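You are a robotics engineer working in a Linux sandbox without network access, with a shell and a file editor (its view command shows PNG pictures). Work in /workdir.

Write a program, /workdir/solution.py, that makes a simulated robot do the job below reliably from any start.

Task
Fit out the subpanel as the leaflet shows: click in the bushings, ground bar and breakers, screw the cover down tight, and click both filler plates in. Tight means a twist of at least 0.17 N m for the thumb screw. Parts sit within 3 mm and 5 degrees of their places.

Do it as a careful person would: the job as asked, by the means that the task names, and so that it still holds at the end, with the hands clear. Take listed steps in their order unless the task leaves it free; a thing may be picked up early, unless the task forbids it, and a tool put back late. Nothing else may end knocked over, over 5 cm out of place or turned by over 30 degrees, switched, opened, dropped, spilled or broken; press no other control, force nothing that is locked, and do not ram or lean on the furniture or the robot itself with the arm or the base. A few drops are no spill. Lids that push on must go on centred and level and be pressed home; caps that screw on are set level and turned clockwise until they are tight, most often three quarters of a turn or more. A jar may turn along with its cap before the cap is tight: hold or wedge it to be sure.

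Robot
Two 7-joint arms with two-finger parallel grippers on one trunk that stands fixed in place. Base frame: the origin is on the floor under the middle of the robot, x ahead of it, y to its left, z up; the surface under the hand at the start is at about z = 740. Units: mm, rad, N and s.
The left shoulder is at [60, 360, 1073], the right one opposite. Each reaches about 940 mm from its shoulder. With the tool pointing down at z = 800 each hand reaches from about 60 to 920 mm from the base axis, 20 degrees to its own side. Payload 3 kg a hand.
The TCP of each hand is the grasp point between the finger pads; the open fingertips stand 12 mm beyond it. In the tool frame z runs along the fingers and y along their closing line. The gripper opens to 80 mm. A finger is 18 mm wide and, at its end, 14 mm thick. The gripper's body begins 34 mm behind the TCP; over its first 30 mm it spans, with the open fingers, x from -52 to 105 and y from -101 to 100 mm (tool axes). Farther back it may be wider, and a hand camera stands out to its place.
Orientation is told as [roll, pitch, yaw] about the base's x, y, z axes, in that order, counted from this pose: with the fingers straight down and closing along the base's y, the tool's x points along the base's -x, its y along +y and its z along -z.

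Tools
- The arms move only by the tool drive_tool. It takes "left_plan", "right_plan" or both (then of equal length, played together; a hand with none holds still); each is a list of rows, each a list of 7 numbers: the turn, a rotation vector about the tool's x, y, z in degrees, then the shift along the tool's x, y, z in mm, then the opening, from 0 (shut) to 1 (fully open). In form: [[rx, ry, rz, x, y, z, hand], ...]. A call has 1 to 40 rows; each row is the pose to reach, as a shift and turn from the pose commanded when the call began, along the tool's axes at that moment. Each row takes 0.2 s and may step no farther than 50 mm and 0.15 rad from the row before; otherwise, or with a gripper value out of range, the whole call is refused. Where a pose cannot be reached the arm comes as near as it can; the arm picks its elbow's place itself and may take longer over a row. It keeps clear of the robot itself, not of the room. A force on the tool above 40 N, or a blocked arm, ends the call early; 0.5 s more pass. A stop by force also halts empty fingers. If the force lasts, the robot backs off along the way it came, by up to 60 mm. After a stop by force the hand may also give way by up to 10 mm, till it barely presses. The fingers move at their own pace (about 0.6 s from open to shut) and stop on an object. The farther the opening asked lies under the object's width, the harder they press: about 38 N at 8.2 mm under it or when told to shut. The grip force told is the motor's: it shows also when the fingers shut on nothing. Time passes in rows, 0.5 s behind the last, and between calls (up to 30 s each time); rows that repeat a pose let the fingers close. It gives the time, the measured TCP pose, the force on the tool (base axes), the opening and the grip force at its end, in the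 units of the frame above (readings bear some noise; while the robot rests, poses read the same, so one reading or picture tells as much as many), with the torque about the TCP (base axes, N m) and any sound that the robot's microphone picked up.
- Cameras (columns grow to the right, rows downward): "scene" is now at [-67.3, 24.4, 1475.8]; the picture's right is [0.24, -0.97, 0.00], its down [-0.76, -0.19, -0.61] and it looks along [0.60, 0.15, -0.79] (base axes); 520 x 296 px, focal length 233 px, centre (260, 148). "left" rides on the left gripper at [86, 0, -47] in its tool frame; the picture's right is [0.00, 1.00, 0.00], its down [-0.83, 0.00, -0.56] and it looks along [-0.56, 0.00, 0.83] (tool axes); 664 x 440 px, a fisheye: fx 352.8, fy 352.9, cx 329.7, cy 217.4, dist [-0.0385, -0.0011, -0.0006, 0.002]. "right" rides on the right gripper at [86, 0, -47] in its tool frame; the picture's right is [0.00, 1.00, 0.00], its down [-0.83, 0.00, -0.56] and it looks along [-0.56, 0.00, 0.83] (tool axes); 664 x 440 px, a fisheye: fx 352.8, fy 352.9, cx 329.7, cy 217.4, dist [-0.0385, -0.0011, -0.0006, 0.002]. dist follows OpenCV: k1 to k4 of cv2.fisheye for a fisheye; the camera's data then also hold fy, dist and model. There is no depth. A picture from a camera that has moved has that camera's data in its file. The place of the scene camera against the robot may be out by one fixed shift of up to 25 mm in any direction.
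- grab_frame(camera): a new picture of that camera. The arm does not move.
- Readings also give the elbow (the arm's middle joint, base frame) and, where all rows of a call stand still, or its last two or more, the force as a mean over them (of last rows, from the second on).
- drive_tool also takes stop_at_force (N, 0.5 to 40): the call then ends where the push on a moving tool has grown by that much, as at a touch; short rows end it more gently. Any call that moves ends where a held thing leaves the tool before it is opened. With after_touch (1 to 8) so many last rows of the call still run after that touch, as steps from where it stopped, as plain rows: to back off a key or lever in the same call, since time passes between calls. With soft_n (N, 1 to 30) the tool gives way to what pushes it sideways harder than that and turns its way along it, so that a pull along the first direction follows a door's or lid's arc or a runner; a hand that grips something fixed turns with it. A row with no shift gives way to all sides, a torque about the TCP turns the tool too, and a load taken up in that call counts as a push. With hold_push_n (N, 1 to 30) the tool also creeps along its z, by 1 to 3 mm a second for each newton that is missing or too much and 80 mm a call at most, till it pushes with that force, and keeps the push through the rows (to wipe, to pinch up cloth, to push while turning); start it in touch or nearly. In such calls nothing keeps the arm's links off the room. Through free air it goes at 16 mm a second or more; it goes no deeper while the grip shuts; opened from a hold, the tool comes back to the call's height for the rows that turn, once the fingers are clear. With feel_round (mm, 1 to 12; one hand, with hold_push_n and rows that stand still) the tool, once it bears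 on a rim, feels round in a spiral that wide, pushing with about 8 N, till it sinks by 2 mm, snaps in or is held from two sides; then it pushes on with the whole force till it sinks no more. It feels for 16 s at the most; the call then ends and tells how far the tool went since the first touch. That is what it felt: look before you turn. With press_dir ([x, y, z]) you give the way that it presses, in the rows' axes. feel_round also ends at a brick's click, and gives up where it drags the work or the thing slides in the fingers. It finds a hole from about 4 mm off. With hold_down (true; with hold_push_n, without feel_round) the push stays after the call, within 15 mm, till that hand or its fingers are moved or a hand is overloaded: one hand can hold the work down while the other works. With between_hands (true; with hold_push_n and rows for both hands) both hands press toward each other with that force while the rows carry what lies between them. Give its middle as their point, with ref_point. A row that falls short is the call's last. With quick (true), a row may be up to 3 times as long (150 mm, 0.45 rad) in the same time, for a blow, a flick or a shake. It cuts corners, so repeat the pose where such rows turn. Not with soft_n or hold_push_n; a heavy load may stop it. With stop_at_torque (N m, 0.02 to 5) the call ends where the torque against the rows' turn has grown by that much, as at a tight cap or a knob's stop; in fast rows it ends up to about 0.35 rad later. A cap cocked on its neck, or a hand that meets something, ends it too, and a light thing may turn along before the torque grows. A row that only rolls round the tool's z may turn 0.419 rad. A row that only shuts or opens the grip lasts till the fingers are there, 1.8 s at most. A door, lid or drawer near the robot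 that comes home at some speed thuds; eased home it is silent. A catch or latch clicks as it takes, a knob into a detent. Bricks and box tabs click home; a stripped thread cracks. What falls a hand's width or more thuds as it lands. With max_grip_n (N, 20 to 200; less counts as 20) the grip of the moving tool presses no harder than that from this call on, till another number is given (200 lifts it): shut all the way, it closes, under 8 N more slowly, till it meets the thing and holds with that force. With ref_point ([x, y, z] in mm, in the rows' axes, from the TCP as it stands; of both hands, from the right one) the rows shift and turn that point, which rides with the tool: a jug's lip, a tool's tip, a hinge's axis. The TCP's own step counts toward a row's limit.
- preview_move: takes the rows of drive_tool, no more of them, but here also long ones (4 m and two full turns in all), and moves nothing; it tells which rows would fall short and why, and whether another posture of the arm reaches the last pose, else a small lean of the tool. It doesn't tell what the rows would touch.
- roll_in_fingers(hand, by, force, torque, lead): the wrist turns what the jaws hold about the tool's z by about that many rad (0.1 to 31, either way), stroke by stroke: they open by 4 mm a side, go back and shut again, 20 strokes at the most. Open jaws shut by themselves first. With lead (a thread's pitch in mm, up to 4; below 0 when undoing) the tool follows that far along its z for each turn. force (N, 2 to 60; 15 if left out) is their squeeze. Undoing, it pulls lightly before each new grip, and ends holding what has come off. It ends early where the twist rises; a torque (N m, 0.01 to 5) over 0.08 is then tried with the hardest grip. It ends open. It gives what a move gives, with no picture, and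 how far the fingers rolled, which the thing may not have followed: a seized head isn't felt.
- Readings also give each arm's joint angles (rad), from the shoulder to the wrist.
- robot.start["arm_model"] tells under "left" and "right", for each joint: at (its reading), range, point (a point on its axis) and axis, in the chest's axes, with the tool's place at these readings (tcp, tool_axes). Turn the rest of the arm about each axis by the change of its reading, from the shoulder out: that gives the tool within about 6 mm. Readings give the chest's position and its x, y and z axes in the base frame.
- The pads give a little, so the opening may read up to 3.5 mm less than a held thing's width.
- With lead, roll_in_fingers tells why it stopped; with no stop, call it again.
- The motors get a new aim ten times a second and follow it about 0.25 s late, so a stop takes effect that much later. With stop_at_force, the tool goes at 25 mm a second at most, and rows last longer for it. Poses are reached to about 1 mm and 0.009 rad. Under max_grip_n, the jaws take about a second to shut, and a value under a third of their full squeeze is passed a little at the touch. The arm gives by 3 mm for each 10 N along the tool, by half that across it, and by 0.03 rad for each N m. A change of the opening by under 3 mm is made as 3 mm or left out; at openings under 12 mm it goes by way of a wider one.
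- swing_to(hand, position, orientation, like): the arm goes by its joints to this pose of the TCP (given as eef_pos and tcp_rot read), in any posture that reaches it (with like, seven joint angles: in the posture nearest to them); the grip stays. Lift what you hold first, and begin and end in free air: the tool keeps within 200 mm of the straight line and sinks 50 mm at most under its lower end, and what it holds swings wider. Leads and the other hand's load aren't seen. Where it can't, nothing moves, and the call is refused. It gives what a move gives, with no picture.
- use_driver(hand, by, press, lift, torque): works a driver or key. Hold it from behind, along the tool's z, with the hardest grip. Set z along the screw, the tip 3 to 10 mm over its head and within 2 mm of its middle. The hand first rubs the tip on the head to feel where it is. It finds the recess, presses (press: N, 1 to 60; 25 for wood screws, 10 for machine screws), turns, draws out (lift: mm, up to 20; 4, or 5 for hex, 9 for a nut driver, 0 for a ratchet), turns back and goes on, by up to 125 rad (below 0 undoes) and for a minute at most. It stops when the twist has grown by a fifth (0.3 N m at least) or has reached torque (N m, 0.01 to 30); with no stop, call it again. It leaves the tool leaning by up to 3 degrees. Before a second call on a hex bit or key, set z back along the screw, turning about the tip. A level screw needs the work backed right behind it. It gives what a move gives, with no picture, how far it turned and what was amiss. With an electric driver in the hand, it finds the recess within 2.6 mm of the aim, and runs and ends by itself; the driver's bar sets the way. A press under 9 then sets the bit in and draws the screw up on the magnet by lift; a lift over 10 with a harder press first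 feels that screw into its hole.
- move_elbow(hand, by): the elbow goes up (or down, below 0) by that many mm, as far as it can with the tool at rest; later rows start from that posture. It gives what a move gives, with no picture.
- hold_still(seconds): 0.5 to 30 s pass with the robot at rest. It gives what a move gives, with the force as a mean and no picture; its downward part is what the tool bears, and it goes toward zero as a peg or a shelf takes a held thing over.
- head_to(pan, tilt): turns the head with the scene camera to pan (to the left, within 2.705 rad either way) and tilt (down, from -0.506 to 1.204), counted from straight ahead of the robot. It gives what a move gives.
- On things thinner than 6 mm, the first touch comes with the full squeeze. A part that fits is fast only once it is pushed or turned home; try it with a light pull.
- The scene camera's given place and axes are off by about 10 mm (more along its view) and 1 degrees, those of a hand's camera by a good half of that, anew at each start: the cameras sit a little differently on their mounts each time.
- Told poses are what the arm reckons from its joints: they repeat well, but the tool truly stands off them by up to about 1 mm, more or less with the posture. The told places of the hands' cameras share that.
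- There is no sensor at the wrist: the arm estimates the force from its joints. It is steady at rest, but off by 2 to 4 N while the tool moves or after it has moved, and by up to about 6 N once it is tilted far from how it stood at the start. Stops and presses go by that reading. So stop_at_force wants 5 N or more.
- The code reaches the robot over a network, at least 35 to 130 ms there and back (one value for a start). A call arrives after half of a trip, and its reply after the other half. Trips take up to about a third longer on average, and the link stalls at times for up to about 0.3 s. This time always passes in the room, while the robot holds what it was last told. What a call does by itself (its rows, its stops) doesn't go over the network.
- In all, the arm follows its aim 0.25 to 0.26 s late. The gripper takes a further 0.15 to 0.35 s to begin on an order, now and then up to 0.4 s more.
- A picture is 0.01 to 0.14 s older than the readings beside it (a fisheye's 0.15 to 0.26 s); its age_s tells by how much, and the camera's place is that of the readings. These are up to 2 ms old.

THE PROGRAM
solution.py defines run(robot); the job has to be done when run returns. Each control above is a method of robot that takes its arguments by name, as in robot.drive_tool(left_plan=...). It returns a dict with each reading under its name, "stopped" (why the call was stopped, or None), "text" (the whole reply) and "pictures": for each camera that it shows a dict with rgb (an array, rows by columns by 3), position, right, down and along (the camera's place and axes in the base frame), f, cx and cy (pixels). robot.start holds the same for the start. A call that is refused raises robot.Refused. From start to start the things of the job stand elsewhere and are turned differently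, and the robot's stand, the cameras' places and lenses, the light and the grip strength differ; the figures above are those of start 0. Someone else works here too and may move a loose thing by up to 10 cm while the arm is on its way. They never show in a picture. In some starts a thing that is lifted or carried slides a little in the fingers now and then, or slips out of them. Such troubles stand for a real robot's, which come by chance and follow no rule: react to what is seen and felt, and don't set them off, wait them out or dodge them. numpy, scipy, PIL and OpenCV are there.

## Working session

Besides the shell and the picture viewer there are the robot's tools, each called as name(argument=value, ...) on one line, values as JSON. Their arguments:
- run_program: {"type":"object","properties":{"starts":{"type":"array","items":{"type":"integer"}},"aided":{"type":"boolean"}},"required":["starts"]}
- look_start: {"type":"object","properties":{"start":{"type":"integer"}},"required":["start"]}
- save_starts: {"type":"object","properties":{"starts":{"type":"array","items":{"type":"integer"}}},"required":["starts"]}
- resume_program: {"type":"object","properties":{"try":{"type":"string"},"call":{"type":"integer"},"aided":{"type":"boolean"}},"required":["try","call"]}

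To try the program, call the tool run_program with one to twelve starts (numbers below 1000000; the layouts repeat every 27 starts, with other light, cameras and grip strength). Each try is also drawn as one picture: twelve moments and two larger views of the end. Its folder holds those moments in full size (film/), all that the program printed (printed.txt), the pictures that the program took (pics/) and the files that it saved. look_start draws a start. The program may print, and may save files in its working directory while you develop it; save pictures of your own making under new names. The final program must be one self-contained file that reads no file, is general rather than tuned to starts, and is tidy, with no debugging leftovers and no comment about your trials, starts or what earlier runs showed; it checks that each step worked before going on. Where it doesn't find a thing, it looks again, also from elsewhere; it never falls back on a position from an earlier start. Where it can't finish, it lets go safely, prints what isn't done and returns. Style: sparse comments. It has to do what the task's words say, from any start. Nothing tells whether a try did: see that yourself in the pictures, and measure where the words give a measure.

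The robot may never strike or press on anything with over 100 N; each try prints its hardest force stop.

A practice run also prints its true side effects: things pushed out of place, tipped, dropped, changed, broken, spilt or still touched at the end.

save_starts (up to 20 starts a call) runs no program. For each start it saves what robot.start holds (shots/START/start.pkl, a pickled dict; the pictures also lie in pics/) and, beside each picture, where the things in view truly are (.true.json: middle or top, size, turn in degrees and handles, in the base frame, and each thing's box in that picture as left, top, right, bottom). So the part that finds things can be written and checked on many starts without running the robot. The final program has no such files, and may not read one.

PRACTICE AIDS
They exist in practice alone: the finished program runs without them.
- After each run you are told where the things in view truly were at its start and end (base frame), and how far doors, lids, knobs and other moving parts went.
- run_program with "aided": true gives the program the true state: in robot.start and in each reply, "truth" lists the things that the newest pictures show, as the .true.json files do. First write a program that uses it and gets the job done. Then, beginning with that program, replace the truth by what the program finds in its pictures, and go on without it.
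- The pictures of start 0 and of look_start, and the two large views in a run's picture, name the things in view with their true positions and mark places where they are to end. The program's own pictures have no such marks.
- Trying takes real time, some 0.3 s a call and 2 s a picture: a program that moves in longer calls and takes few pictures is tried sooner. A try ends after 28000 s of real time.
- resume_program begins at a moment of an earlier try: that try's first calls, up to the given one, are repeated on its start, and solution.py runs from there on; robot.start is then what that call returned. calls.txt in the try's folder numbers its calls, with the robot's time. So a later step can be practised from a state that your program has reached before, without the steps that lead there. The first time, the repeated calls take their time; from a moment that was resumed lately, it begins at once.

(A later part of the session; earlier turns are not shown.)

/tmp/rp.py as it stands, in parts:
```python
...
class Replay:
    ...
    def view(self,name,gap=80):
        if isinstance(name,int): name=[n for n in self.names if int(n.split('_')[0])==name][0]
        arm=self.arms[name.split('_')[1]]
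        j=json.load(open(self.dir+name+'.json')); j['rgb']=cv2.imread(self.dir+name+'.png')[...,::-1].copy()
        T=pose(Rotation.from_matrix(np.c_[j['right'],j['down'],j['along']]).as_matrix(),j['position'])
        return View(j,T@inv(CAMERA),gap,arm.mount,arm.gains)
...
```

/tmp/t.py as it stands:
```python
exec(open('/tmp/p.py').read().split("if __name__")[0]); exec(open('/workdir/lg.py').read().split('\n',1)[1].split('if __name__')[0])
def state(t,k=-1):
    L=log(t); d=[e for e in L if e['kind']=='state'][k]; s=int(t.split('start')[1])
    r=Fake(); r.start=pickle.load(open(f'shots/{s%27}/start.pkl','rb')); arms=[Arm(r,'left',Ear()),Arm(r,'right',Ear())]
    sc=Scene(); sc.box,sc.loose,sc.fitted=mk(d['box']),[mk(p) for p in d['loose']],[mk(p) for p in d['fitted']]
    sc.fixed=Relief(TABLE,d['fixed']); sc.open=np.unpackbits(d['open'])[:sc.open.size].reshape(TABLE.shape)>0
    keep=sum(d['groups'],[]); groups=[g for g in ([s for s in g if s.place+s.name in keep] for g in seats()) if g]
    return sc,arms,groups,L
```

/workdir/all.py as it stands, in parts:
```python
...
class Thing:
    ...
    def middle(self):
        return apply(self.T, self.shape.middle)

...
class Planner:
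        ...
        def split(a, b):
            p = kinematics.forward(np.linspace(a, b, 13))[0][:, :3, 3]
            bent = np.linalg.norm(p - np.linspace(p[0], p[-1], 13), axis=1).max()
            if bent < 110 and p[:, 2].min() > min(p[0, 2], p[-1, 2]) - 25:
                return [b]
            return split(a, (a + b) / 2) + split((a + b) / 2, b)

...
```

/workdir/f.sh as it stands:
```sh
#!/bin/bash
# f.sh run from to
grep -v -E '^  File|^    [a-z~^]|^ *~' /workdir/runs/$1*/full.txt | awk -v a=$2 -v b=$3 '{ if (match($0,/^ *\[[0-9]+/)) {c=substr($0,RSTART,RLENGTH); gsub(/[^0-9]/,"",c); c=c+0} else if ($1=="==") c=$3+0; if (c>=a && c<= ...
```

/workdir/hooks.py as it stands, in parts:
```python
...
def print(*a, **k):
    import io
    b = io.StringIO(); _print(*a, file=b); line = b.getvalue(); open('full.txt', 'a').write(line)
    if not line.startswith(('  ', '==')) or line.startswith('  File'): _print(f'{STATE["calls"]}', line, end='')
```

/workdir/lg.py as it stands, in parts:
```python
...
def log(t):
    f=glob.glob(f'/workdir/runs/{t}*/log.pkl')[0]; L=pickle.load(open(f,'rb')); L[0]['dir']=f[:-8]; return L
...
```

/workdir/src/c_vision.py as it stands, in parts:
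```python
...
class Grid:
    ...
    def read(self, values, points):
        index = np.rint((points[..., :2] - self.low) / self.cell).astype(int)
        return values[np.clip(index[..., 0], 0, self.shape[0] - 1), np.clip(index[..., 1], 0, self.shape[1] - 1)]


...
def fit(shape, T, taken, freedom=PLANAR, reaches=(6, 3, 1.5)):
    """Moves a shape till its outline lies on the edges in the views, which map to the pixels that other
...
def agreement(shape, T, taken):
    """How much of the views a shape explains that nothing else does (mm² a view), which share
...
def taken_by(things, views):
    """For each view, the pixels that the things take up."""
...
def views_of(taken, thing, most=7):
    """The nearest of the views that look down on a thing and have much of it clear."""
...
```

run_program(starts=[148,149,150,151,152,153])

```text
start 148: the program ran to its end; ended at 2422 s after 1055 calls; force stops 0; side effects: none; picture: runs/045_start148/film.png
truly, at the start (base frame, mm): panel cover middle [626.0, 580.0, 759.0], turned 179.0 degrees; cable bushing middle [520.0, -90.0, 751.0], turned 26.0 degrees; cable bushing middle [551.0, -16.0, 751.0], turned 76.0 degrees; cable bushing middle [483.0, -320.0, 751.0], turned -29.0 degrees; cable bushing middle [692.0, -32.0, 751.0], turned -45.0 degrees; ground bar middle [720.0, 360.0, 745.0], turned 97.0 degrees; fifty amp breaker middle [325.0, -90.0, 759.0], turned -177.0 degrees; thirty amp breaker middle [426.0, 47.0, 759.0], turned 108.0 degrees; twenty amp breaker middle [592.0, -312.0, 749.0], turned -89.0 degrees; ground fault breaker middle [743.0, 126.0, 773.0], turned -4.0 degrees; fifteen amp breaker middle [709.0, -182.0, 749.0], turned 109.0 degrees; twenty amp breaker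 middle [558.0, -207.0, 749.0], turned 86.0 degrees; ground fault breaker middle [778.0, -298.0, 749.0], turned -34.0 degrees; fifteen amp breaker middle [687.0, -303.0, 749.0], turned 17.0 degrees; thumb screw middle [789.0, -217.0, 755.0], turned 106.0 degrees; thumb screw middle [756.0, -67.0, 755.0], turned -89.0 degrees
truly, at the end (base frame, mm): panel cover middle [590.0, 179.0, 820.0], turned -90.0 degrees; fifty amp breaker middle [590.0, 275.0, 799.0], turned -90.0 degrees; thirty amp breaker middle [590.0, 237.0, 799.0], turned -90.0 degrees; twenty amp breaker middle [590.0, 209.0, 799.0], turned -90.0 degrees; ground fault breaker middle [590.0, 190.0, 799.0], turned -90.0 degrees; fifteen amp breaker middle [590.0, 114.0, 799.0], turned -90.0 degrees; twenty amp breaker middle [590.0, 152.0, 799.0], turned -90.0 degrees; ground fault breaker middle [590.0, 133.0, 799.0], turned -90.0 degrees; fifteen amp breaker middle [590.0, 170.0, 799.0], turned -90.0 degrees; thumb screw middle [507.0, 323.0, 813.0], turned -101.0 degrees; thumb screw middle [673.0, 37.0, 813.0], turned 161.0 degrees; thumb screw middle [673.0, 323.0, 813.0], turned -75.0 degrees; thumb screw middle [507.0, 37.0, 813.0], turned -71.0 degrees; filler plate middle [589.0, 75.0, 816.0], turned 90.0 degrees; filler plate middle [589.0, 94.0, 816.0], turned -90.0 degrees
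1055 END call 1055 t 2422.4 wall 1795 caught 15 MB 603

start 149: the program ran to its end; ended at 3736 s after 1876 calls; force stops 0; side effects: none; picture: runs/045_start149/film.png
truly, at the start (base frame, mm): panel cover middle [712.0, 410.0, 759.0], turned -95.0 degrees; cable bushing middle [913.0, -227.0, 751.0], turned -68.0 degrees; cable bushing middle [623.0, -495.0, 751.0], turned 71.0 degrees; cable bushing middle [877.0, -416.0, 751.0], turned 59.0 degrees; cable bushing middle [502.0, -452.0, 751.0], turned -162.0 degrees; ground bar middle [436.0, 269.0, 745.0], turned 55.0 degrees; fifty amp breaker middle [638.0, -195.0, 759.0], turned 120.0 degrees; thirty amp breaker middle [357.0, -102.0, 759.0], turned 0.0 degrees; twenty amp breaker middle [624.0, -354.0, 749.0], turned -141.0 degrees; ground fault breaker middle [732.0, 155.0, 749.0], turned 29.0 degrees; fifteen amp breaker middle [483.0, -373.0, 749.0], turned 102.0 degrees; twenty amp breaker middle [460.0, -219.0, 749.0], turned 90.0 degrees; ground fault breaker middle [767.0, -261.0, 749.0], turned -157.0 degrees; fifteen amp breaker middle [756.0, -39.0, 749.0], turned -139.0 degrees; thumb screw middle [861.0, -264.0, 755.0], turned 149.0 degrees; thumb screw middle [731.0, -387.0, 755.0], turned 107.0 degrees
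truly, at the end (base frame, mm): panel cover middle [590.0, 30.0, 820.0], turned -90.0 degrees; cable bushing middle [661.0, 60.0, 756.0], turned -99.0 degrees; cable bushing middle [661.0, 0.0, 756.0], turned -90.0 degrees; cable bushing middle [661.0, -60.0, 756.0], turned -61.0 degrees; ground bar middle [515.0, 30.0, 759.0], turned 90.0 degrees; fifty amp breaker middle [590.0, 125.0, 799.0], turned -90.0 degrees; thirty amp breaker middle [590.0, 87.0, 799.0], turned -90.0 degrees; twenty amp breaker middle [590.0, 59.0, 799.0], turned -90.0 degrees; ground fault breaker middle [590.0, -17.0, 799.0], turned -90.0 degrees; fifteen amp breaker middle [590.0, 21.0, 799.0], turned -90.0 degrees; twenty amp breaker middle [590.0, 1.0, 799.0], turned -90.0 degrees; ground fault breaker middle [590.0, 39.0, 799.0], turned -90.0 degrees; fifteen amp breaker middle [590.0, -37.0, 799.0], turned -90.0 degrees; thumb screw middle [507.0, 173.0, 813.0], turned 95.0 degrees; thumb screw middle [673.0, -113.0, 813.0], turned 169.0 degrees; thumb screw middle [507.0, -113.0, 813.0], turned -78.0 degrees
216 the thumb screw is not where it was
241 the right hand did not get hold of the thumb screw
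288 the bushing slipped out of the right hand
319 the bushing slipped out of the left hand
436 the ground bar slipped out of the left hand
591 the green double breaker slipped out of the left hand
843 the red breaker slipped out of the right hand
920 the yellow breaker slipped out of the right hand
1077 the blue breaker slipped out of the right hand
1135 the blue breaker slipped out of the left hand
1197 the cover slipped out of the left hand
1374 the thumb screw is not where it was
1706 no hand can get at a thumb screw
1721 no hand can get at a thumb screw
1736 no hand can get at a thumb screw
1751 no hand can get at a thumb screw
1766 no hand can get at a thumb screw
1781 no hand can get at a thumb screw
1796 no hand can get at a thumb screw
1811 no hand can get at a thumb screw
1826 no hand can get at a thumb screw
1872 the thumb screw is not where it was
1876 not done: thumb screw in corner 1
1876 not done: filler plate in slot 11
1876 not done: filler plate in slot 12
1876 END call 1876 t 3735.8 wall 2780 caught 13 MB 586

start 150: the program ran to its end; ended at 2751 s after 1253 calls; force stops 1, the hardest at 40 N; side effects: none; picture: runs/045_start150/film.png
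truly, at the start (base frame, mm): panel cover middle [620.0, 460.0, 759.0], turned 109.0 degrees; cable bushing middle [785.0, -225.0, 751.0], turned -10.0 degrees; cable bushing middle [873.0, -211.0, 751.0], turned -48.0 degrees; cable bushing middle [663.0, -105.0, 751.0], turned -110.0 degrees; cable bushing middle [788.0, -58.0, 751.0], turned 140.0 degrees; ground bar middle [727.0, 121.0, 745.0], turned -59.0 degrees; fifty amp breaker middle [738.0, -148.0, 759.0], turned -165.0 degrees; thirty amp breaker middle [444.0, -180.0, 759.0], turned -57.0 degrees; twenty amp breaker middle [635.0, -196.0, 749.0], turned 32.0 degrees; ground fault breaker middle [819.0, -428.0, 749.0], turned 108.0 degrees; fifteen amp breaker middle [558.0, -345.0, 749.0], turned 89.0 degrees; twenty amp breaker middle [723.0, -308.0, 749.0], turned -60.0 degrees; ground fault breaker middle [403.0, -381.0, 749.0], turned 24.0 degrees; fifteen amp breaker middle [310.0, -245.0, 749.0], turned 86.0 degrees; thumb screw middle [636.0, -402.0, 755.0], turned -97.0 degrees; thumb screw middle [461.0, -307.0, 755.0], turned 109.0 degrees
truly, at the end (base frame, mm): panel cover middle [591.0, 80.0, 820.0], turned -90.0 degrees; fifty amp breaker middle [590.0, 175.0, 799.0], turned -90.0 degrees; thirty amp breaker middle [590.0, 137.0, 799.0], turned -90.0 degrees; twenty amp breaker middle [590.0, 51.0, 799.0], turned -90.0 degrees; ground fault breaker middle [590.0, 32.0, 799.0], turned -90.0 degrees; fifteen amp breaker middle [590.0, 71.0, 799.0], turned -90.0 degrees; twenty amp breaker middle [590.0, 108.0, 799.0], turned -90.0 degrees; ground fault breaker middle [590.0, 90.0, 799.0], turned -90.0 degrees; fifteen amp breaker middle [590.0, 13.0, 799.0], turned -90.0 degrees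; thumb screw middle [507.0, 223.0, 813.0], turned 101.0 degrees; thumb screw middle [673.0, 223.0, 813.0], turned -153.0 degrees; thumb screw middle [507.0, -63.0, 813.0], turned -17.0 degrees; thumb screw middle [673.0, -63.0, 813.0], turned 101.0 degrees; filler plate middle [590.0, -5.0, 816.0], turned 90.0 degrees; filler plate middle [590.0, -24.0, 816.0], turned -90.0 degrees
1253 END call 1253 t 2751.2 wall 2028 caught 15 MB 603

start 151: the program ran to its end; ended at 2635 s after 1176 calls; force stops 1, the hardest at 40 N; side effects: none; picture: runs/045_start151/film.png
truly, at the start (base frame, mm): panel cover middle [597.0, 442.0, 759.0], turned 73.0 degrees; cable bushing middle [700.0, -367.0, 751.0], turned -21.0 degrees; cable bushing middle [770.0, -246.0, 751.0], turned -53.0 degrees; cable bushing middle [799.0, -96.0, 751.0], turned 42.0 degrees; cable bushing middle [748.0, -308.0, 751.0], turned -20.0 degrees; ground bar middle [722.0, 163.0, 745.0], turned -112.0 degrees; fifty amp breaker middle [421.0, -457.0, 759.0], turned 83.0 degrees; thirty amp breaker middle [535.0, -195.0, 773.0], turned -93.0 degrees; twenty amp breaker middle [641.0, -220.0, 749.0], turned -161.0 degrees; ground fault breaker middle [433.0, -117.0, 749.0], turned 140.0 degrees; fifteen amp breaker middle [737.0, -474.0, 749.0], turned -115.0 degrees; twenty amp breaker middle [893.0, -269.0, 749.0], turned -168.0 degrees; ground fault breaker middle [367.0, -332.0, 749.0], turned 179.0 degrees; fifteen amp breaker middle [309.0, -122.0, 749.0], turned -146.0 degrees; thumb screw middle [560.0, -421.0, 755.0], turned -139.0 degrees; thumb screw middle [620.0, -348.0, 755.0], turned 10.0 degrees
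truly, at the end (base frame, mm): panel cover middle [590.0, 30.0, 820.0], turned -90.0 degrees; fifty amp breaker middle [590.0, 125.0, 799.0], turned -91.0 degrees; thirty amp breaker middle [590.0, 88.0, 799.0], turned -91.0 degrees; twenty amp breaker middle [590.0, 2.0, 799.0], turned -91.0 degrees; ground fault breaker middle [590.0, -17.0, 799.0], turned -91.0 degrees; fifteen amp breaker middle [590.0, -36.0, 799.0], turned -90.0 degrees; twenty amp breaker middle [590.0, 59.0, 799.0], turned -91.0 degrees; ground fault breaker middle [590.0, 40.0, 799.0], turned -90.0 degrees; fifteen amp breaker middle [590.0, 21.0, 799.0], turned -90.0 degrees; thumb screw middle [507.0, 173.0, 813.0], turned 62.0 degrees; thumb screw middle [673.0, -113.0, 813.0], turned -38.0 degrees; thumb screw middle [673.0, 173.0, 813.0], turned -161.0 degrees; thumb screw middle [507.0, -113.0, 813.0], turned -115.0 degrees; filler plate middle [590.0, -55.0, 816.0], turned -90.0 degrees; filler plate middle [590.0, -74.0, 816.0], turned 90.0 degrees
139 the bushing slipped out of the right hand
306 the ground bar slipped out of the left hand
1176 END call 1176 t 2635.3 wall 1979 caught 15 MB 597

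start 152: the program ran to its end; ended at 2804 s after 1202 calls; force stops 1, the hardest at 45 N; side effects: none; picture: runs/045_start152/film.png
truly, at the start (base frame, mm): panel cover middle [522.0, 422.0, 759.0], turned 153.0 degrees; cable bushing middle [815.0, -335.0, 751.0], turned 98.0 degrees; cable bushing middle [378.0, -146.0, 751.0], turned -54.0 degrees; cable bushing middle [774.0, -178.0, 751.0], turned -131.0 degrees; ground bar middle [792.0, 244.0, 745.0], turned 131.0 degrees; fifty amp breaker middle [659.0, -312.0, 773.0], turned -86.0 degrees; thirty amp breaker middle [463.0, -117.0, 759.0], turned 86.0 degrees; twenty amp breaker middle [712.0, -441.0, 749.0], turned -63.0 degrees; ground fault breaker middle [620.0, -125.0, 750.0], turned -71.0 degrees; fifteen amp breaker middle [548.0, -300.0, 749.0], turned -15.0 degrees; twenty amp breaker middle [366.0, -271.0, 749.0], turned 105.0 degrees; ground fault breaker middle [542.0, -221.0, 773.0], turned -87.0 degrees; fifteen amp breaker middle [664.0, -213.0, 749.0], turned 139.0 degrees; thumb screw middle [801.0, -94.0, 755.0], turned 52.0 degrees; thumb screw middle [859.0, -215.0, 755.0], turned -35.0 degrees; thumb screw middle [705.0, -69.0, 755.0], turned 34.0 degrees
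truly, at the end (base frame, mm): panel cover middle [590.0, 80.0, 820.0], turned -90.0 degrees; cable bushing middle [661.0, -10.0, 756.0], turned 48.0 degrees; fifty amp breaker middle [590.0, 175.0, 799.0], turned -90.0 degrees; thirty amp breaker middle [590.0, 138.0, 799.0], turned -90.0 degrees; twenty amp breaker middle [590.0, 52.0, 799.0], turned -90.0 degrees; ground fault breaker middle [590.0, 33.0, 799.0], turned -90.0 degrees; fifteen amp breaker middle [590.0, 71.0, 799.0], turned -90.0 degrees; twenty amp breaker middle [590.0, 108.0, 799.0], turned -90.0 degrees; ground fault breaker middle [590.0, 90.0, 799.0], turned -90.0 degrees; fifteen amp breaker middle [590.0, 14.0, 799.0], turned -90.0 degrees; thumb screw middle [507.0, -63.0, 813.0], turned 29.0 degrees; thumb screw middle [673.0, -63.0, 813.0], turned -99.0 degrees; thumb screw middle [673.0, 223.0, 813.0], turned -95.0 degrees; thumb screw middle [507.0, 223.0, 813.0], turned 168.0 degrees; filler plate middle [590.0, -5.0, 816.0], turned -90.0 degrees; filler plate middle [590.0, -24.0, 816.0], turned 90.0 degrees
875 the thumb screw slipped out of the right hand
973 the thumb screw is not fast in corner 1
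985 the thumb screw is not fast in corner 1
1202 END call 1202 t 2804.2 wall 2123 caught 15 MB 733

start 153: the program ran to its end; ended at 2853 s after 1260 calls; force stops 1, the hardest at 40 N; side effects: none; picture: runs/045_start153/film.png
truly, at the start (base frame, mm): panel cover middle [593.0, 373.0, 759.0], turned -10.0 degrees; cable bushing middle [768.0, -120.0, 751.0], turned -84.0 degrees; cable bushing middle [428.0, -337.0, 751.0], turned 127.0 degrees; cable bushing middle [860.0, -419.0, 751.0], turned -131.0 degrees; cable bushing middle [631.0, -198.0, 751.0], turned 154.0 degrees; ground bar middle [775.0, 140.0, 745.0], turned -77.0 degrees; fifty amp breaker middle [672.0, -372.0, 759.0], turned -74.0 degrees; thirty amp breaker middle [505.0, -193.0, 759.0], turned 103.0 degrees; twenty amp breaker middle [672.0, -275.0, 749.0], turned 21.0 degrees; ground fault breaker middle [771.0, -278.0, 749.0], turned 115.0 degrees; fifteen amp breaker middle [540.0, -289.0, 749.0], turned 132.0 degrees; twenty amp breaker middle [339.0, -340.0, 749.0], turned -175.0 degrees; ground fault breaker middle [591.0, -498.0, 749.0], turned 6.0 degrees; fifteen amp breaker middle [437.0, -477.0, 749.0], turned -149.0 degrees; thumb screw middle [723.0, 137.0, 755.0], turned -15.0 degrees; thumb screw middle [710.0, -88.0, 755.0], turned 127.0 degrees
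truly, at the end (base frame, mm): panel cover middle [590.0, 30.0, 820.0], turned -90.0 degrees; fifty amp breaker middle [590.0, 125.0, 799.0], turned -91.0 degrees; thirty amp breaker middle [590.0, 88.0, 799.0], turned -91.0 degrees; twenty amp breaker middle [590.0, 2.0, 799.0], turned -90.0 degrees; ground fault breaker middle [590.0, -18.0, 799.0], turned -90.0 degrees; fifteen amp breaker middle [590.0, -36.0, 799.0], turned -90.0 degrees; twenty amp breaker middle [590.0, 59.0, 799.0], turned -90.0 degrees; ground fault breaker middle [590.0, 39.0, 799.0], turned -90.0 degrees; fifteen amp breaker middle [590.0, 20.0, 799.0], turned -90.0 degrees; thumb screw middle [673.0, 173.0, 813.0], turned 64.0 degrees; thumb screw middle [507.0, 173.0, 813.0], turned -65.0 degrees; thumb screw middle [673.0, -113.0, 813.0], turned 83.0 degrees; thumb screw middle [507.0, -113.0, 813.0], turned 93.0 degrees; filler plate middle [590.0, -55.0, 816.0], turned 90.0 degrees; filler plate middle [590.0, -74.0, 816.0], turned -91.0 degrees
992 the thumb screw is not where it was
1260 END call 1260 t 2852.7 wall 2093 caught 15 MB 604
```

```bash
cd /workdir; grep -v "refused\|carry" runs/045_start149/full.txt | awk '/== call 1[3-9][0-9][0-9]/{f=1} f' | grep -v "feel\|round\|touch\|twist\|roll\|middle\| end " | cut -c1-150 | head -90; echo ....; ./f.sh 045_start149 150 260 140 | grep -v "carry\|refused" | head -40
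```

```text
== call 1332 t=2458 wall=1840 thumb screw
  pick thumb screw right [ 731. -386.  772.] tilt 0 w 24 
   [1336|143] pick 0.97 [ 0.6 -0.5  0. ] [ 0.   0.  -0.5]
  install  right [507. 174. 833.] tilt 0 w 24 corner 4
      [1352] drive_tool stopped in row 2 (right hand): it sank and bears again, or is held from two sides 
      [1367] drive_tool stopped in row 5 (right hand): the torque grew by the amount asked 
== call 1370 t=2681 wall=1992 thumb screw
  pick thumb screw right [ 870. -313.  768.] tilt 7 w 24 
the thumb screw is not where it was
   [1391|149] look [] [ 870.9 -313.2  755. ] [0. 0. 0.]
== call 1391 t=2708 wall=2010 thumb screw
  pick thumb screw right [ 870. -313.  768.] tilt 7 w 24 
   [1395|150] pick 1.0 [ 0.6 -0.2  0. ] [ 0.   0.  -0.3]
  install  right [ 673. -114.  831.] tilt 7 w 24 corner 3
      [1412] drive_tool stopped in row 2 (right hand): it sank and bears again, or is held from two sides 
      [1428] drive_tool stopped in row 3 (right hand): the torque grew by the amount asked 
== call 1431 t=2920 wall=2147 thumb screw
  push thumb screw right [ 922. -324.  760.] tilt 32 w 0.0 (np.int64(80), array([-34.1, -20.9,   0. ]))
   [1435|151] pick 0.81 [-0.6  0.  -0. ] [0.  1.9 0. ]
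   [1438|151] pushed None [ 0.3 -0.   0.9] [ 0.9  0.1 -1.5]
   [1458|156] look [] [ 899. -326.  752.] [0. 0. 0.]
== call 1458 t=2960 wall=2176 thumb screw
  push thumb screw right [ 944. -282.  763.] tilt 39 w 0.0 (np.int64(24), array([-10.6, -21.5,   0. ]))
   [1463|157] pick 0.54 [0.3 0.  0.6] [ 0.  -1.4 -0. ]
   [1466|157] pushed None [0.1 0.8 0.8] [-1.2  0.6  0.9]
   [1487|162] look [] [ 928.1 -348.1  752. ] [0. 0. 0.]
== call 1487 t=3010 wall=2207 thumb screw
  push thumb screw right [ 934. -303.  759.] tilt 40 w 0.0 (np.int64(0), array([-12.5, -29.4,   0. ]))
   [1491|163] pick 0.54 [-0.2  0.   0.2] [ 0.  -1.6 -0. ]
   [1494|163] pushed None [ 0.9 -1.6  0.1] [-1.   0.2  1.1]
   [1514|168] look [] [ 921.  -364.8  752. ] [0. 0. 0.]
== call 1514 t=3068 wall=2251 thumb screw
  push thumb screw right [ 904. -419.  766.] tilt 35 w 0.0 (np.int64(80), array([-9.6, 38.8,  0. ]))
   [1518|169] pick 0.54 [ 0.1  0.  -0.7] [0. 0. 0.]
   [1521|169] pushed None [ 0.  -0.3  0.6] [-0.  -0.4 -0.2]
   [1541|174] look [] [ 920.3 -311.8  752. ] [0. 0. 0.]
== call 1541 t=3113 wall=2281 thumb screw
  push thumb screw right [ 909. -333.  761.] tilt 34 w 0.0 (np.int64(80), array([ 10.3, -30.3,   0. ]))
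   [1545|175] pick 0.76 [0.4 0.  0.5] [ 0.  -1.1 -0. ]
   [1548|175] pushed None [ 0.2  0.1 -0.4] [-0.5 -0.2  0.7]
   [1568|180] look [] [ 940.4 -351.7  752. ] [0. 0. 0.]
== call 1568 t=3159 wall=2311 thumb screw
  push thumb screw right [ 943. -348.  759.] tilt 39 w 0.0 (np.int64(0), array([-12.7,  29.4,   0. ]))
   [1572|181] pick 0.89 [0. 0. 0.] [ 0. -0.  0.]
   [1575|181] pushed None [ 1.7  0.3 -1.7] [0.1 0.1 0.1]
   [1596|186] look [] [ 914.9 -308.4  752. ] [0. 0. 0.]
== call 1596 t=3205 wall=2339 thumb screw
  push thumb screw right [ 935. -269.  772.] tilt 37 w 0.0 (np.int64(80), array([-23.9,  -2.3,   0. ]))
   [1601|187] pick 0.97 [-0.  0.  0.] [ 0. -0. -0.]
   [1604|187] pushed None [ 0.4 -1.4 -1.2] [-0.2 -0.2 -0.2]
   [1624|192] look [] [ 889.6 -325.9  752. ] [0. 0. 0.]
== call 1624 t=3247 wall=2363 thumb screw
  push thumb screw right [ 894. -353.  760.] tilt 16 w 0.0 (np.int64(24), array([-2.8, 39.9,  0. ]))
   [1628|193] pick 0.76 [-0.2  0.   0.2] [0.  0.6 0. ]
   [1631|193] pushed None [ 0.  -0.7  1.1] [-0.   0.  -0.7]
   [1652|198] look [] [ 885.  -284.8  752. ] [0. 0. 0.]
== call 1652 t=3297 wall=2396 thumb screw
  push thumb screw right [ 906. -317.  764.] tilt 23 w 0.0 (np.int64(24), array([-22.9,   7.2,   0. ]))
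   [1656|199] pick 0.96 [0.4 0.  0.5] [ 0.  -1.2 -0. ]
   [1659|199] pushed None [-0.3  0.8 -0.6] [-0.6  0.6  1.3]
   [1679|204] look [] [ 864.5 -295.8  752. ] [0. 0. 0.]
== call 1679 t=3335 wall=2420 thumb screw
  push thumb screw right [ 867. -270.  761.] tilt 13 w 0.0 (np.int64(24), array([ -2.9, -23.8,   0. ]))
   [1683|205] pick 1.0 [-0.4  0.   0.1] [0. 1. 0.]
   [1686|205] pushed None [0.6 0.3 0.3] [-0.1  0.1 -0.9]
   [1706|210] look [] [ 870.6 -318.2  752. ] [0. 0. 0.]
== call 1706 t=3383 wall=2451 thumb screw
no hand can get at a thumb screw
   [1721|215] look [] [ 869.6 -304.9  752. ] [0. 0. 0.]
== call 1721 t=3416 wall=2482 thumb screw
no hand can get at a thumb screw
   [1736|220] look [] [ 869.6 -304.9  752. ] [0. 0. 0.]
== call 1736 t=3448 wall=2513 thumb screw
no hand can get at a thumb screw
   [1751|225] look [] [ 869.9 -305.   752. ] [0. 0. 0.]
== call 1751 t=3480 wall=2545 thumb screw
no hand can get at a thumb screw
   [1766|230] look [] [ 869.5 -304.9  752. ] [0. 0. 0.]
== call 1766 t=3511 wall=2576 thumb screw
no hand can get at a thumb screw
   [1781|235] look [] [ 869.6 -304.9  752. ] [0. 0. 0.]
== call 1781 t=3543 wall=2607 thumb screw
no hand can get at a thumb screw
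   [1796|240] look [] [ 869.8 -305.1  752. ] [0. 0. 0.]
== call 1796 t=3576 wall=2639 thumb screw
no hand can get at a thumb screw
   [1811|245] look [] [ 869.6 -305.   752. ] [0. 0. 0.]
== call 1811 t=3609 wall=2672 thumb screw
no hand can get at a thumb screw
   [1826|250] look [] [ 869.6 -304.9  752. ] [0. 0. 0.]
....
   [156|33] touch 0.7 [89.6 71.4 40.2]
   [157|33] press (12, False) [89.6 71.3 40.3]
      [158] drive_tool heard: snap 
   [158|33] press (20, True) [89.4 71.3 39.3]
== call 161 t=283 wall=304 bushing
  pick bushing right [ 877. -416.  757.] tilt 14 w 27.4 
   [165|34] pick 1.0 [-0.4 -0.2  0. ] [ 0.   0.  -0.7]
  put_down  right [371.  71. 757.] tilt 15 w 27.4 
   [179|34] down -0.7 [ 0.6 -0.1  0.6] [0.3 0.1 0.1]
== call 182 t=320 wall=337 bushing
  pick bushing right [370.  70. 770.] tilt 0 w 27.4 
   [186|35] pick 0.97 [-0.5 -0.3  0. ] [-0.  -0.  -0.2]
  install  right [660.  -0. 774.] tilt 0 w 27.4 hole 3
   [200|35] feel 0.6 [-0.2  0.2  0.6] [0. 0. 0.]
   [208|35] touch 0.8 [29.2 71.9 40.3]
      [209] drive_tool heard: snap 
   [209|35] press (12, True) [29.3 71.8 39.2]
== call 212 t=370 wall=366 bushing
  pick thumb screw right [ 861. -264.  766.] tilt 7 w 24 
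the thumb screw is not where it was
   [233|41] look [] [ 860.9 -264.3  755. ] [0. 0. 0.]
== call 233 t=397 wall=386 bushing
  pick thumb screw right [ 860. -264.  766.] tilt 14 w 24 
   [237|42] pick 0.88 [ 0.1 -0.3  0. ] [0.  0.  0.2]
   [240|42] miss 0.0 [ 0.2 -0.2 -1. ] [-0.   0.1  0.5]
the right hand did not get hold of the thumb screw
   [258|47] look [] [ 860.8 -264.2  755. ] [0. 0. 0.]
== call 258 t=430 wall=406 bushing
  pick bushing right [ 909. -230.  761.] tilt 37 w 27.4 
```

View /workdir/runs/045_start149/film.png

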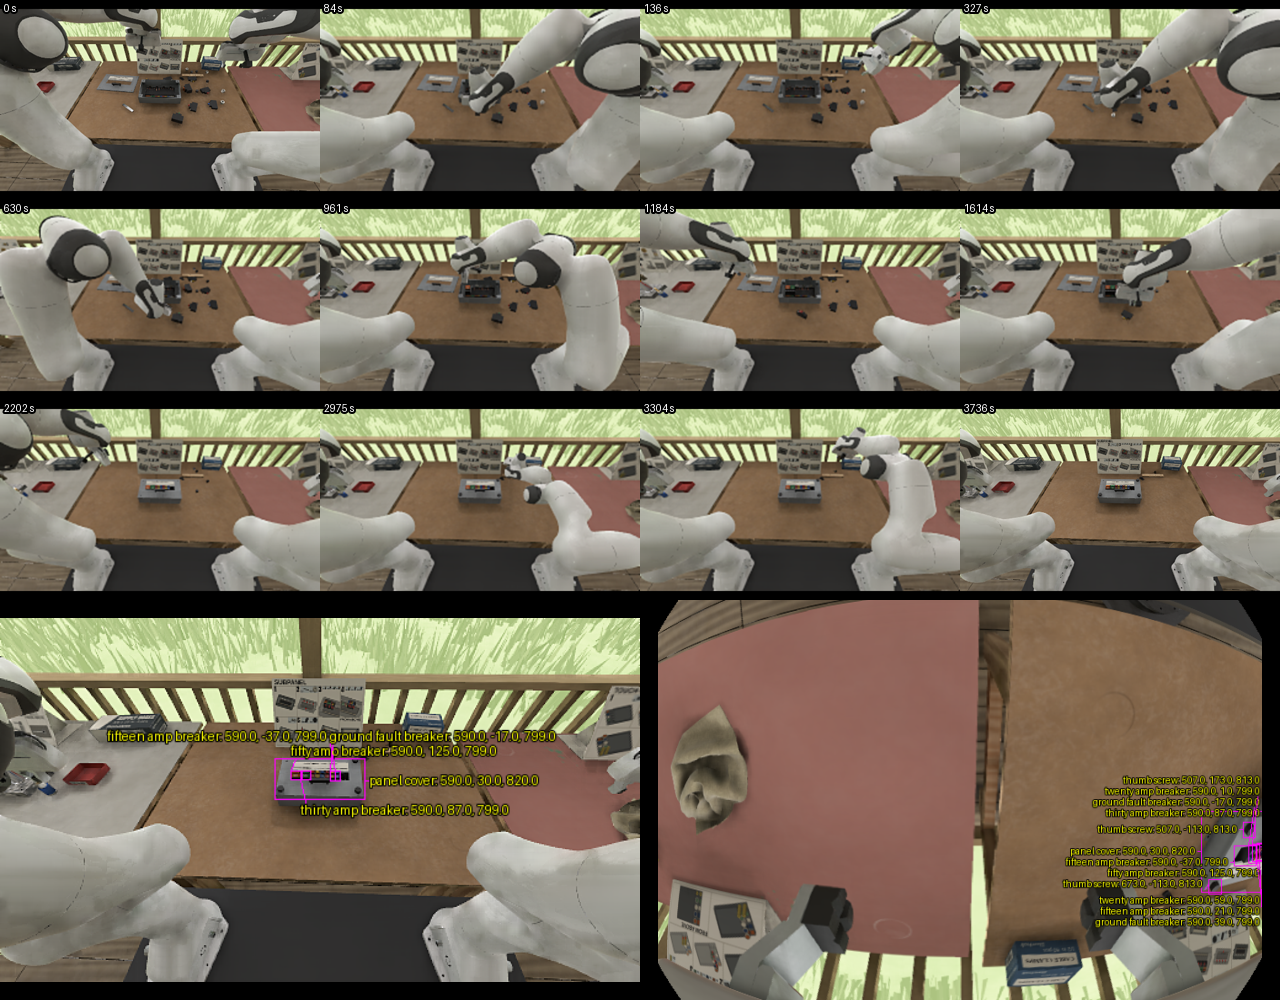

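```bash
cd /workdir && export OMP_NUM_THREADS=1 && cat /tmp/crop.py | head -20; python /tmp/crop.py 045_start149 875 -275 752 70 36 37 42 43 44 46 151 152 206 207 212 213; tail -12 runs/045_start149/full.txt | cut -c1-150;  ./f.sh 045_start149 258 330 140 | grep -v "carry\|refused" | head -30
```

```text
# crop.py RUN x y z half n...   crops of views round a place
exec(open('/workdir/lg.py').read().split("if __name__")[0])
L=log(sys.argv[1]); p=np.array(list(map(float,sys.argv[2:5]))); half=float(sys.argv[5]); ims=[]
for n in map(int,sys.argv[6:]):
    v=view(L,n); c=v.project(p); r=half/np.linalg.norm(v.eye-p)*v.focal[0]; s=160/r
    M=np.array([[s,0,160-s*c[0]],[0,s,160-s*c[1]]]); im=cv2.warpAffine(v.rgb[...,::-1].copy(),M,(320,320),flags=cv2.INTER_CUBIC)
    for e in fits(L,n):
        pts,_,_=outline(SH[e['shape']],e['T'],v.eye)
        for q in v.project(pts)@M[:,:2].T+M[:,2]: cv2.circle(im,tuple(int(round(x)) for x in q),1,(0,255,0),-1)
    cv2.putText(im,str(n),(5,20),0,0.6,(0,255,255),2); ims.append(im)
cv2.imwrite('/tmp/a.png',stack([ims[k:k+4] for k in range(0,len(ims),4)]))
== call 1841 t=3673 wall=2740 thumb screw
  push thumb screw right [ 851. -376.  760.] tilt 12 w 0.0 (np.int64(80), array([2.7, 7.5, 0. ]))
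   [1845|256] pick 0.93 [ 0.3  0.  -0.1] [ 0.  -0.7 -0. ]
   [1848|256] pushed None [1.2 0.2 0.2] [0.  0.  0.6]
   [1868|261] look [] [ 872.4 -297.5  752. ] [0. 0. 0.]
== call 1868 t=3716 wall=2767 thumb screw
  push thumb screw right [ 806. -307.  765.] tilt 18 w 0.0 (np.int64(80), array([6.6, 4.5, 0. ]))
the thumb screw is not where it was
not done: thumb screw in corner 1
not done: filler plate in slot 11
not done: filler plate in slot 12
END call 1876 t 3735.8 wall 2780 caught 13 MB 586
   [258|47] look [] [ 860.8 -264.2  755. ] [0. 0. 0.]
== call 258 t=430 wall=406 bushing
  pick bushing right [ 909. -230.  761.] tilt 37 w 27.4 
   [263|48] pick 1.0 [-0.1 -0.6  0. ] [ 0.   0.  -0.1]
  put_down  right [368.  44. 762.] tilt 37 w 27.4 
   [275|48] down -0.3 [-0.3 -0.7  0.2] [-0.  -0.2  0.2]
== call 278 t=472 wall=437 bushing
  pick bushing right [370.  40. 770.] tilt 0 w 27.4 
   [282|49] pick 0.89 [-0.3 -0.3  0. ] [-0.   0.  -0.1]
  install  right [661.  60. 774.] tilt 0 w 27.4 hole 2
      [288] drive_tool heard: thud 
      [288] drive_tool stopped in row 16 (right hand): the held thing left the tool 
the bushing slipped out of the right hand
   [309|54] look [] [567.3 188.4 890.5] [0. 0. 0.]
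== call 309 t=518 wall=466 bushing
  pick bushing left [513. 266. 756.] tilt 7 w 27.4 
   [313|55] pick 1.0 [-0.3 -0.2  0. ] [ 0.   0.  -0.3]
  pass_over  right [512. -42. 989.] tilt 95 w 27.4 
      [319] drive_tool heard: thud 
      [319] drive_tool stopped in row 8 (left hand): the held thing left the tool 
the bushing slipped out of the left hand
```

View /tmp/a.png

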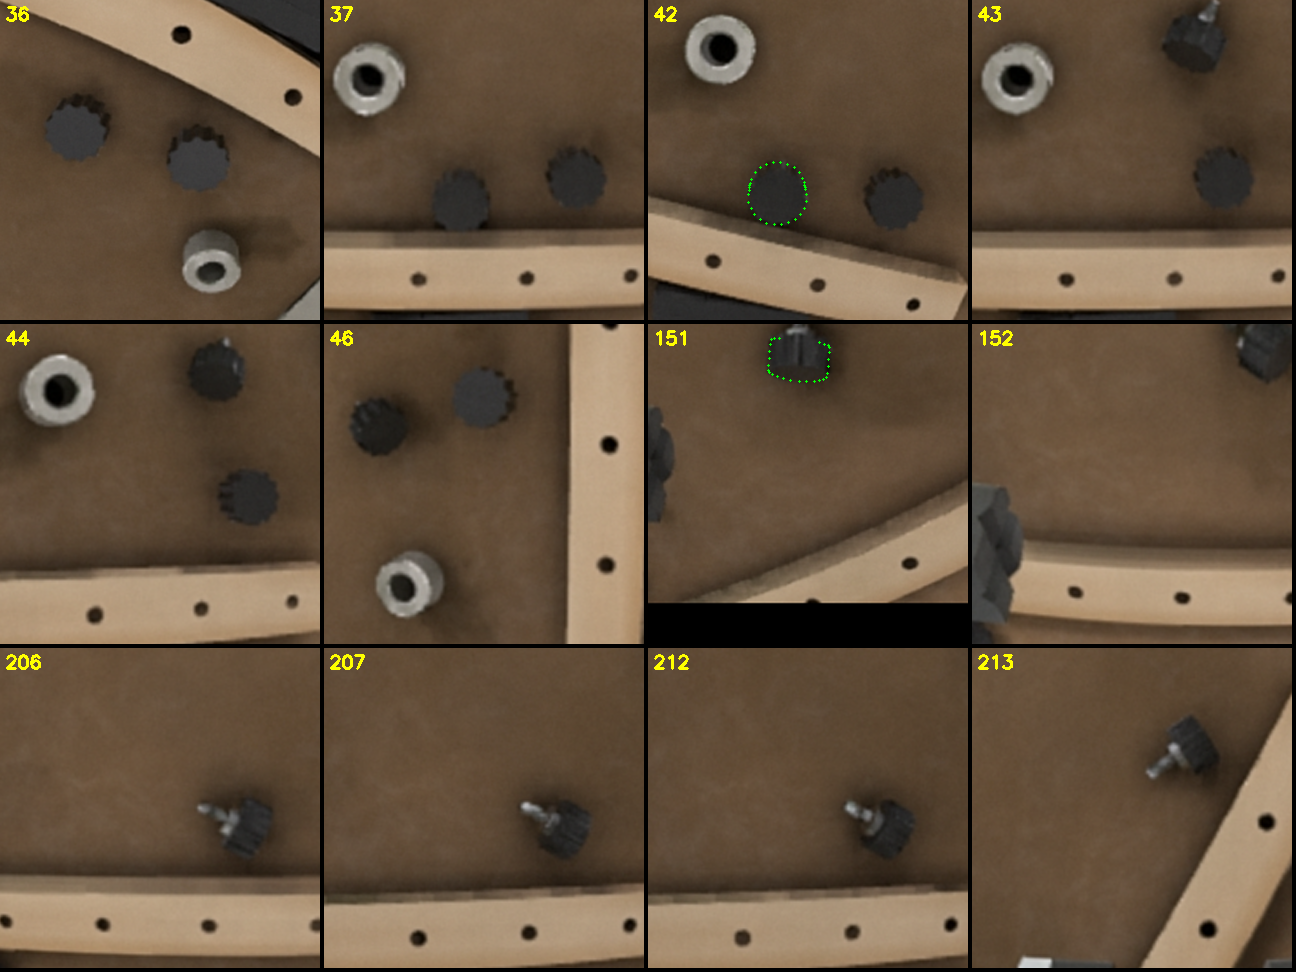

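```bash
cd /workdir && export OMP_NUM_THREADS=1 && cat > /tmp/b1.py <<'EOF'
exec(open('/tmp/t.py').read())
import re
for f in sorted(glob.glob('runs/0[34]*/full.txt')):
    run=f.split('/')[1]; ls=open(f).read().splitlines()
    if int(run[:3])<39: continue
    for i,l in enumerate(ls):
        if 'is not where it was' in l:
            pk=[m for m in ls[:i] if m.startswith(('  pick','  push'))][-1]; call=int([m for m in ls[:i] if m.startswith('== call')][-1].split()[2])
            L=log(run); sts=[e for e in L if e['kind']=='state']; k=[j for j,e in enumerate(sts) if e['calls']==call][0]
            sc,arms,groups,L=state(run,k); n=[e['n'] for e in L if e['kind']=='view' and e['call']>call][0]; v=view(L,n)
            p=np.array(re.findall(r'-?\d+\.',pk)[:3],float); name=' '.join(pk.split('[')[0].split()[1:-1])
            t=min((t for t in sc.loose if t.name==name),key=lambda t:np.linalg.norm(t.middle-p))
            others=[o for o in sc.things if o is not t]; seen=views_of(taken_by(others,[v]),t)
            T,share=fit(t.shape,t.T,seen,reaches=(6,4,2.5,1.5)); nxt=[m for m in ls[i:] if m.startswith(('  pick','  push'))][:1]
            print(run,n,name,t.middle.round(0),'moved',(T-t.T)[:2,3].round(1),'share',round(share,2),np.round(agreement(t.shape,T,seen),2),'next',nxt and nxt[0].split('[')[1].split(']')[0])
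EOF
python /tmp/b1.py
```

```text
039_start125 116 thumb screw [ 860. -212.  755.] moved [ 0.1 -1.1] share 1.0 [141.7    0.27   0.02] next  859. -213.  768.
039_start130 82 thumb screw [ 864. -150.  755.] moved [-1.1 -1. ] share 0.97 [180.29   0.34   0.02] next  861. -150.  769.
040_start154 60 thumb screw [ 905. -341.  755.] moved [-0.9 -0.3] share 0.94 [167.16   0.31   0.01] next  904. -341.  768.
041_start138 66 thumb screw [ 870. -176.  755.] moved [-0.6  0.4] share 0.94 [134.29   0.27   0.02] next  879. -225.  772.
041_start138 73 thumb screw [ 869. -175.  755.] moved [-0.6 -0.1] share 0.97 [136.3    0.28   0.03] next  868. -175.  768.
041_start147 73 thumb screw [ 877. -253.  755.] moved [-0.3 -1. ] share 0.84 [101.9    0.24   0.04] next  877. -254.  766.
045_start149 36 thumb screw [ 861. -264.  755.] moved [-0.2 -0.3] share 0.97 [95.37  0.21  0.03] next  860. -264.  766.
045_start149 144 thumb screw [ 871. -313.  755.] moved [ 0.2 -0.1] share 0.91 [109.06   0.24   0.03] next  870. -313.  768.
045_start149 262 thumb screw [ 875. -296.  752.] moved [-0.2 -0.3] share 0.37 [246.63   0.8    0.16] next []
045_start153 75 thumb screw [710. -88. 755.] moved [0. 0.] share 0.0 [-672.72    0.      0.84] next  751. -194.  754.
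```

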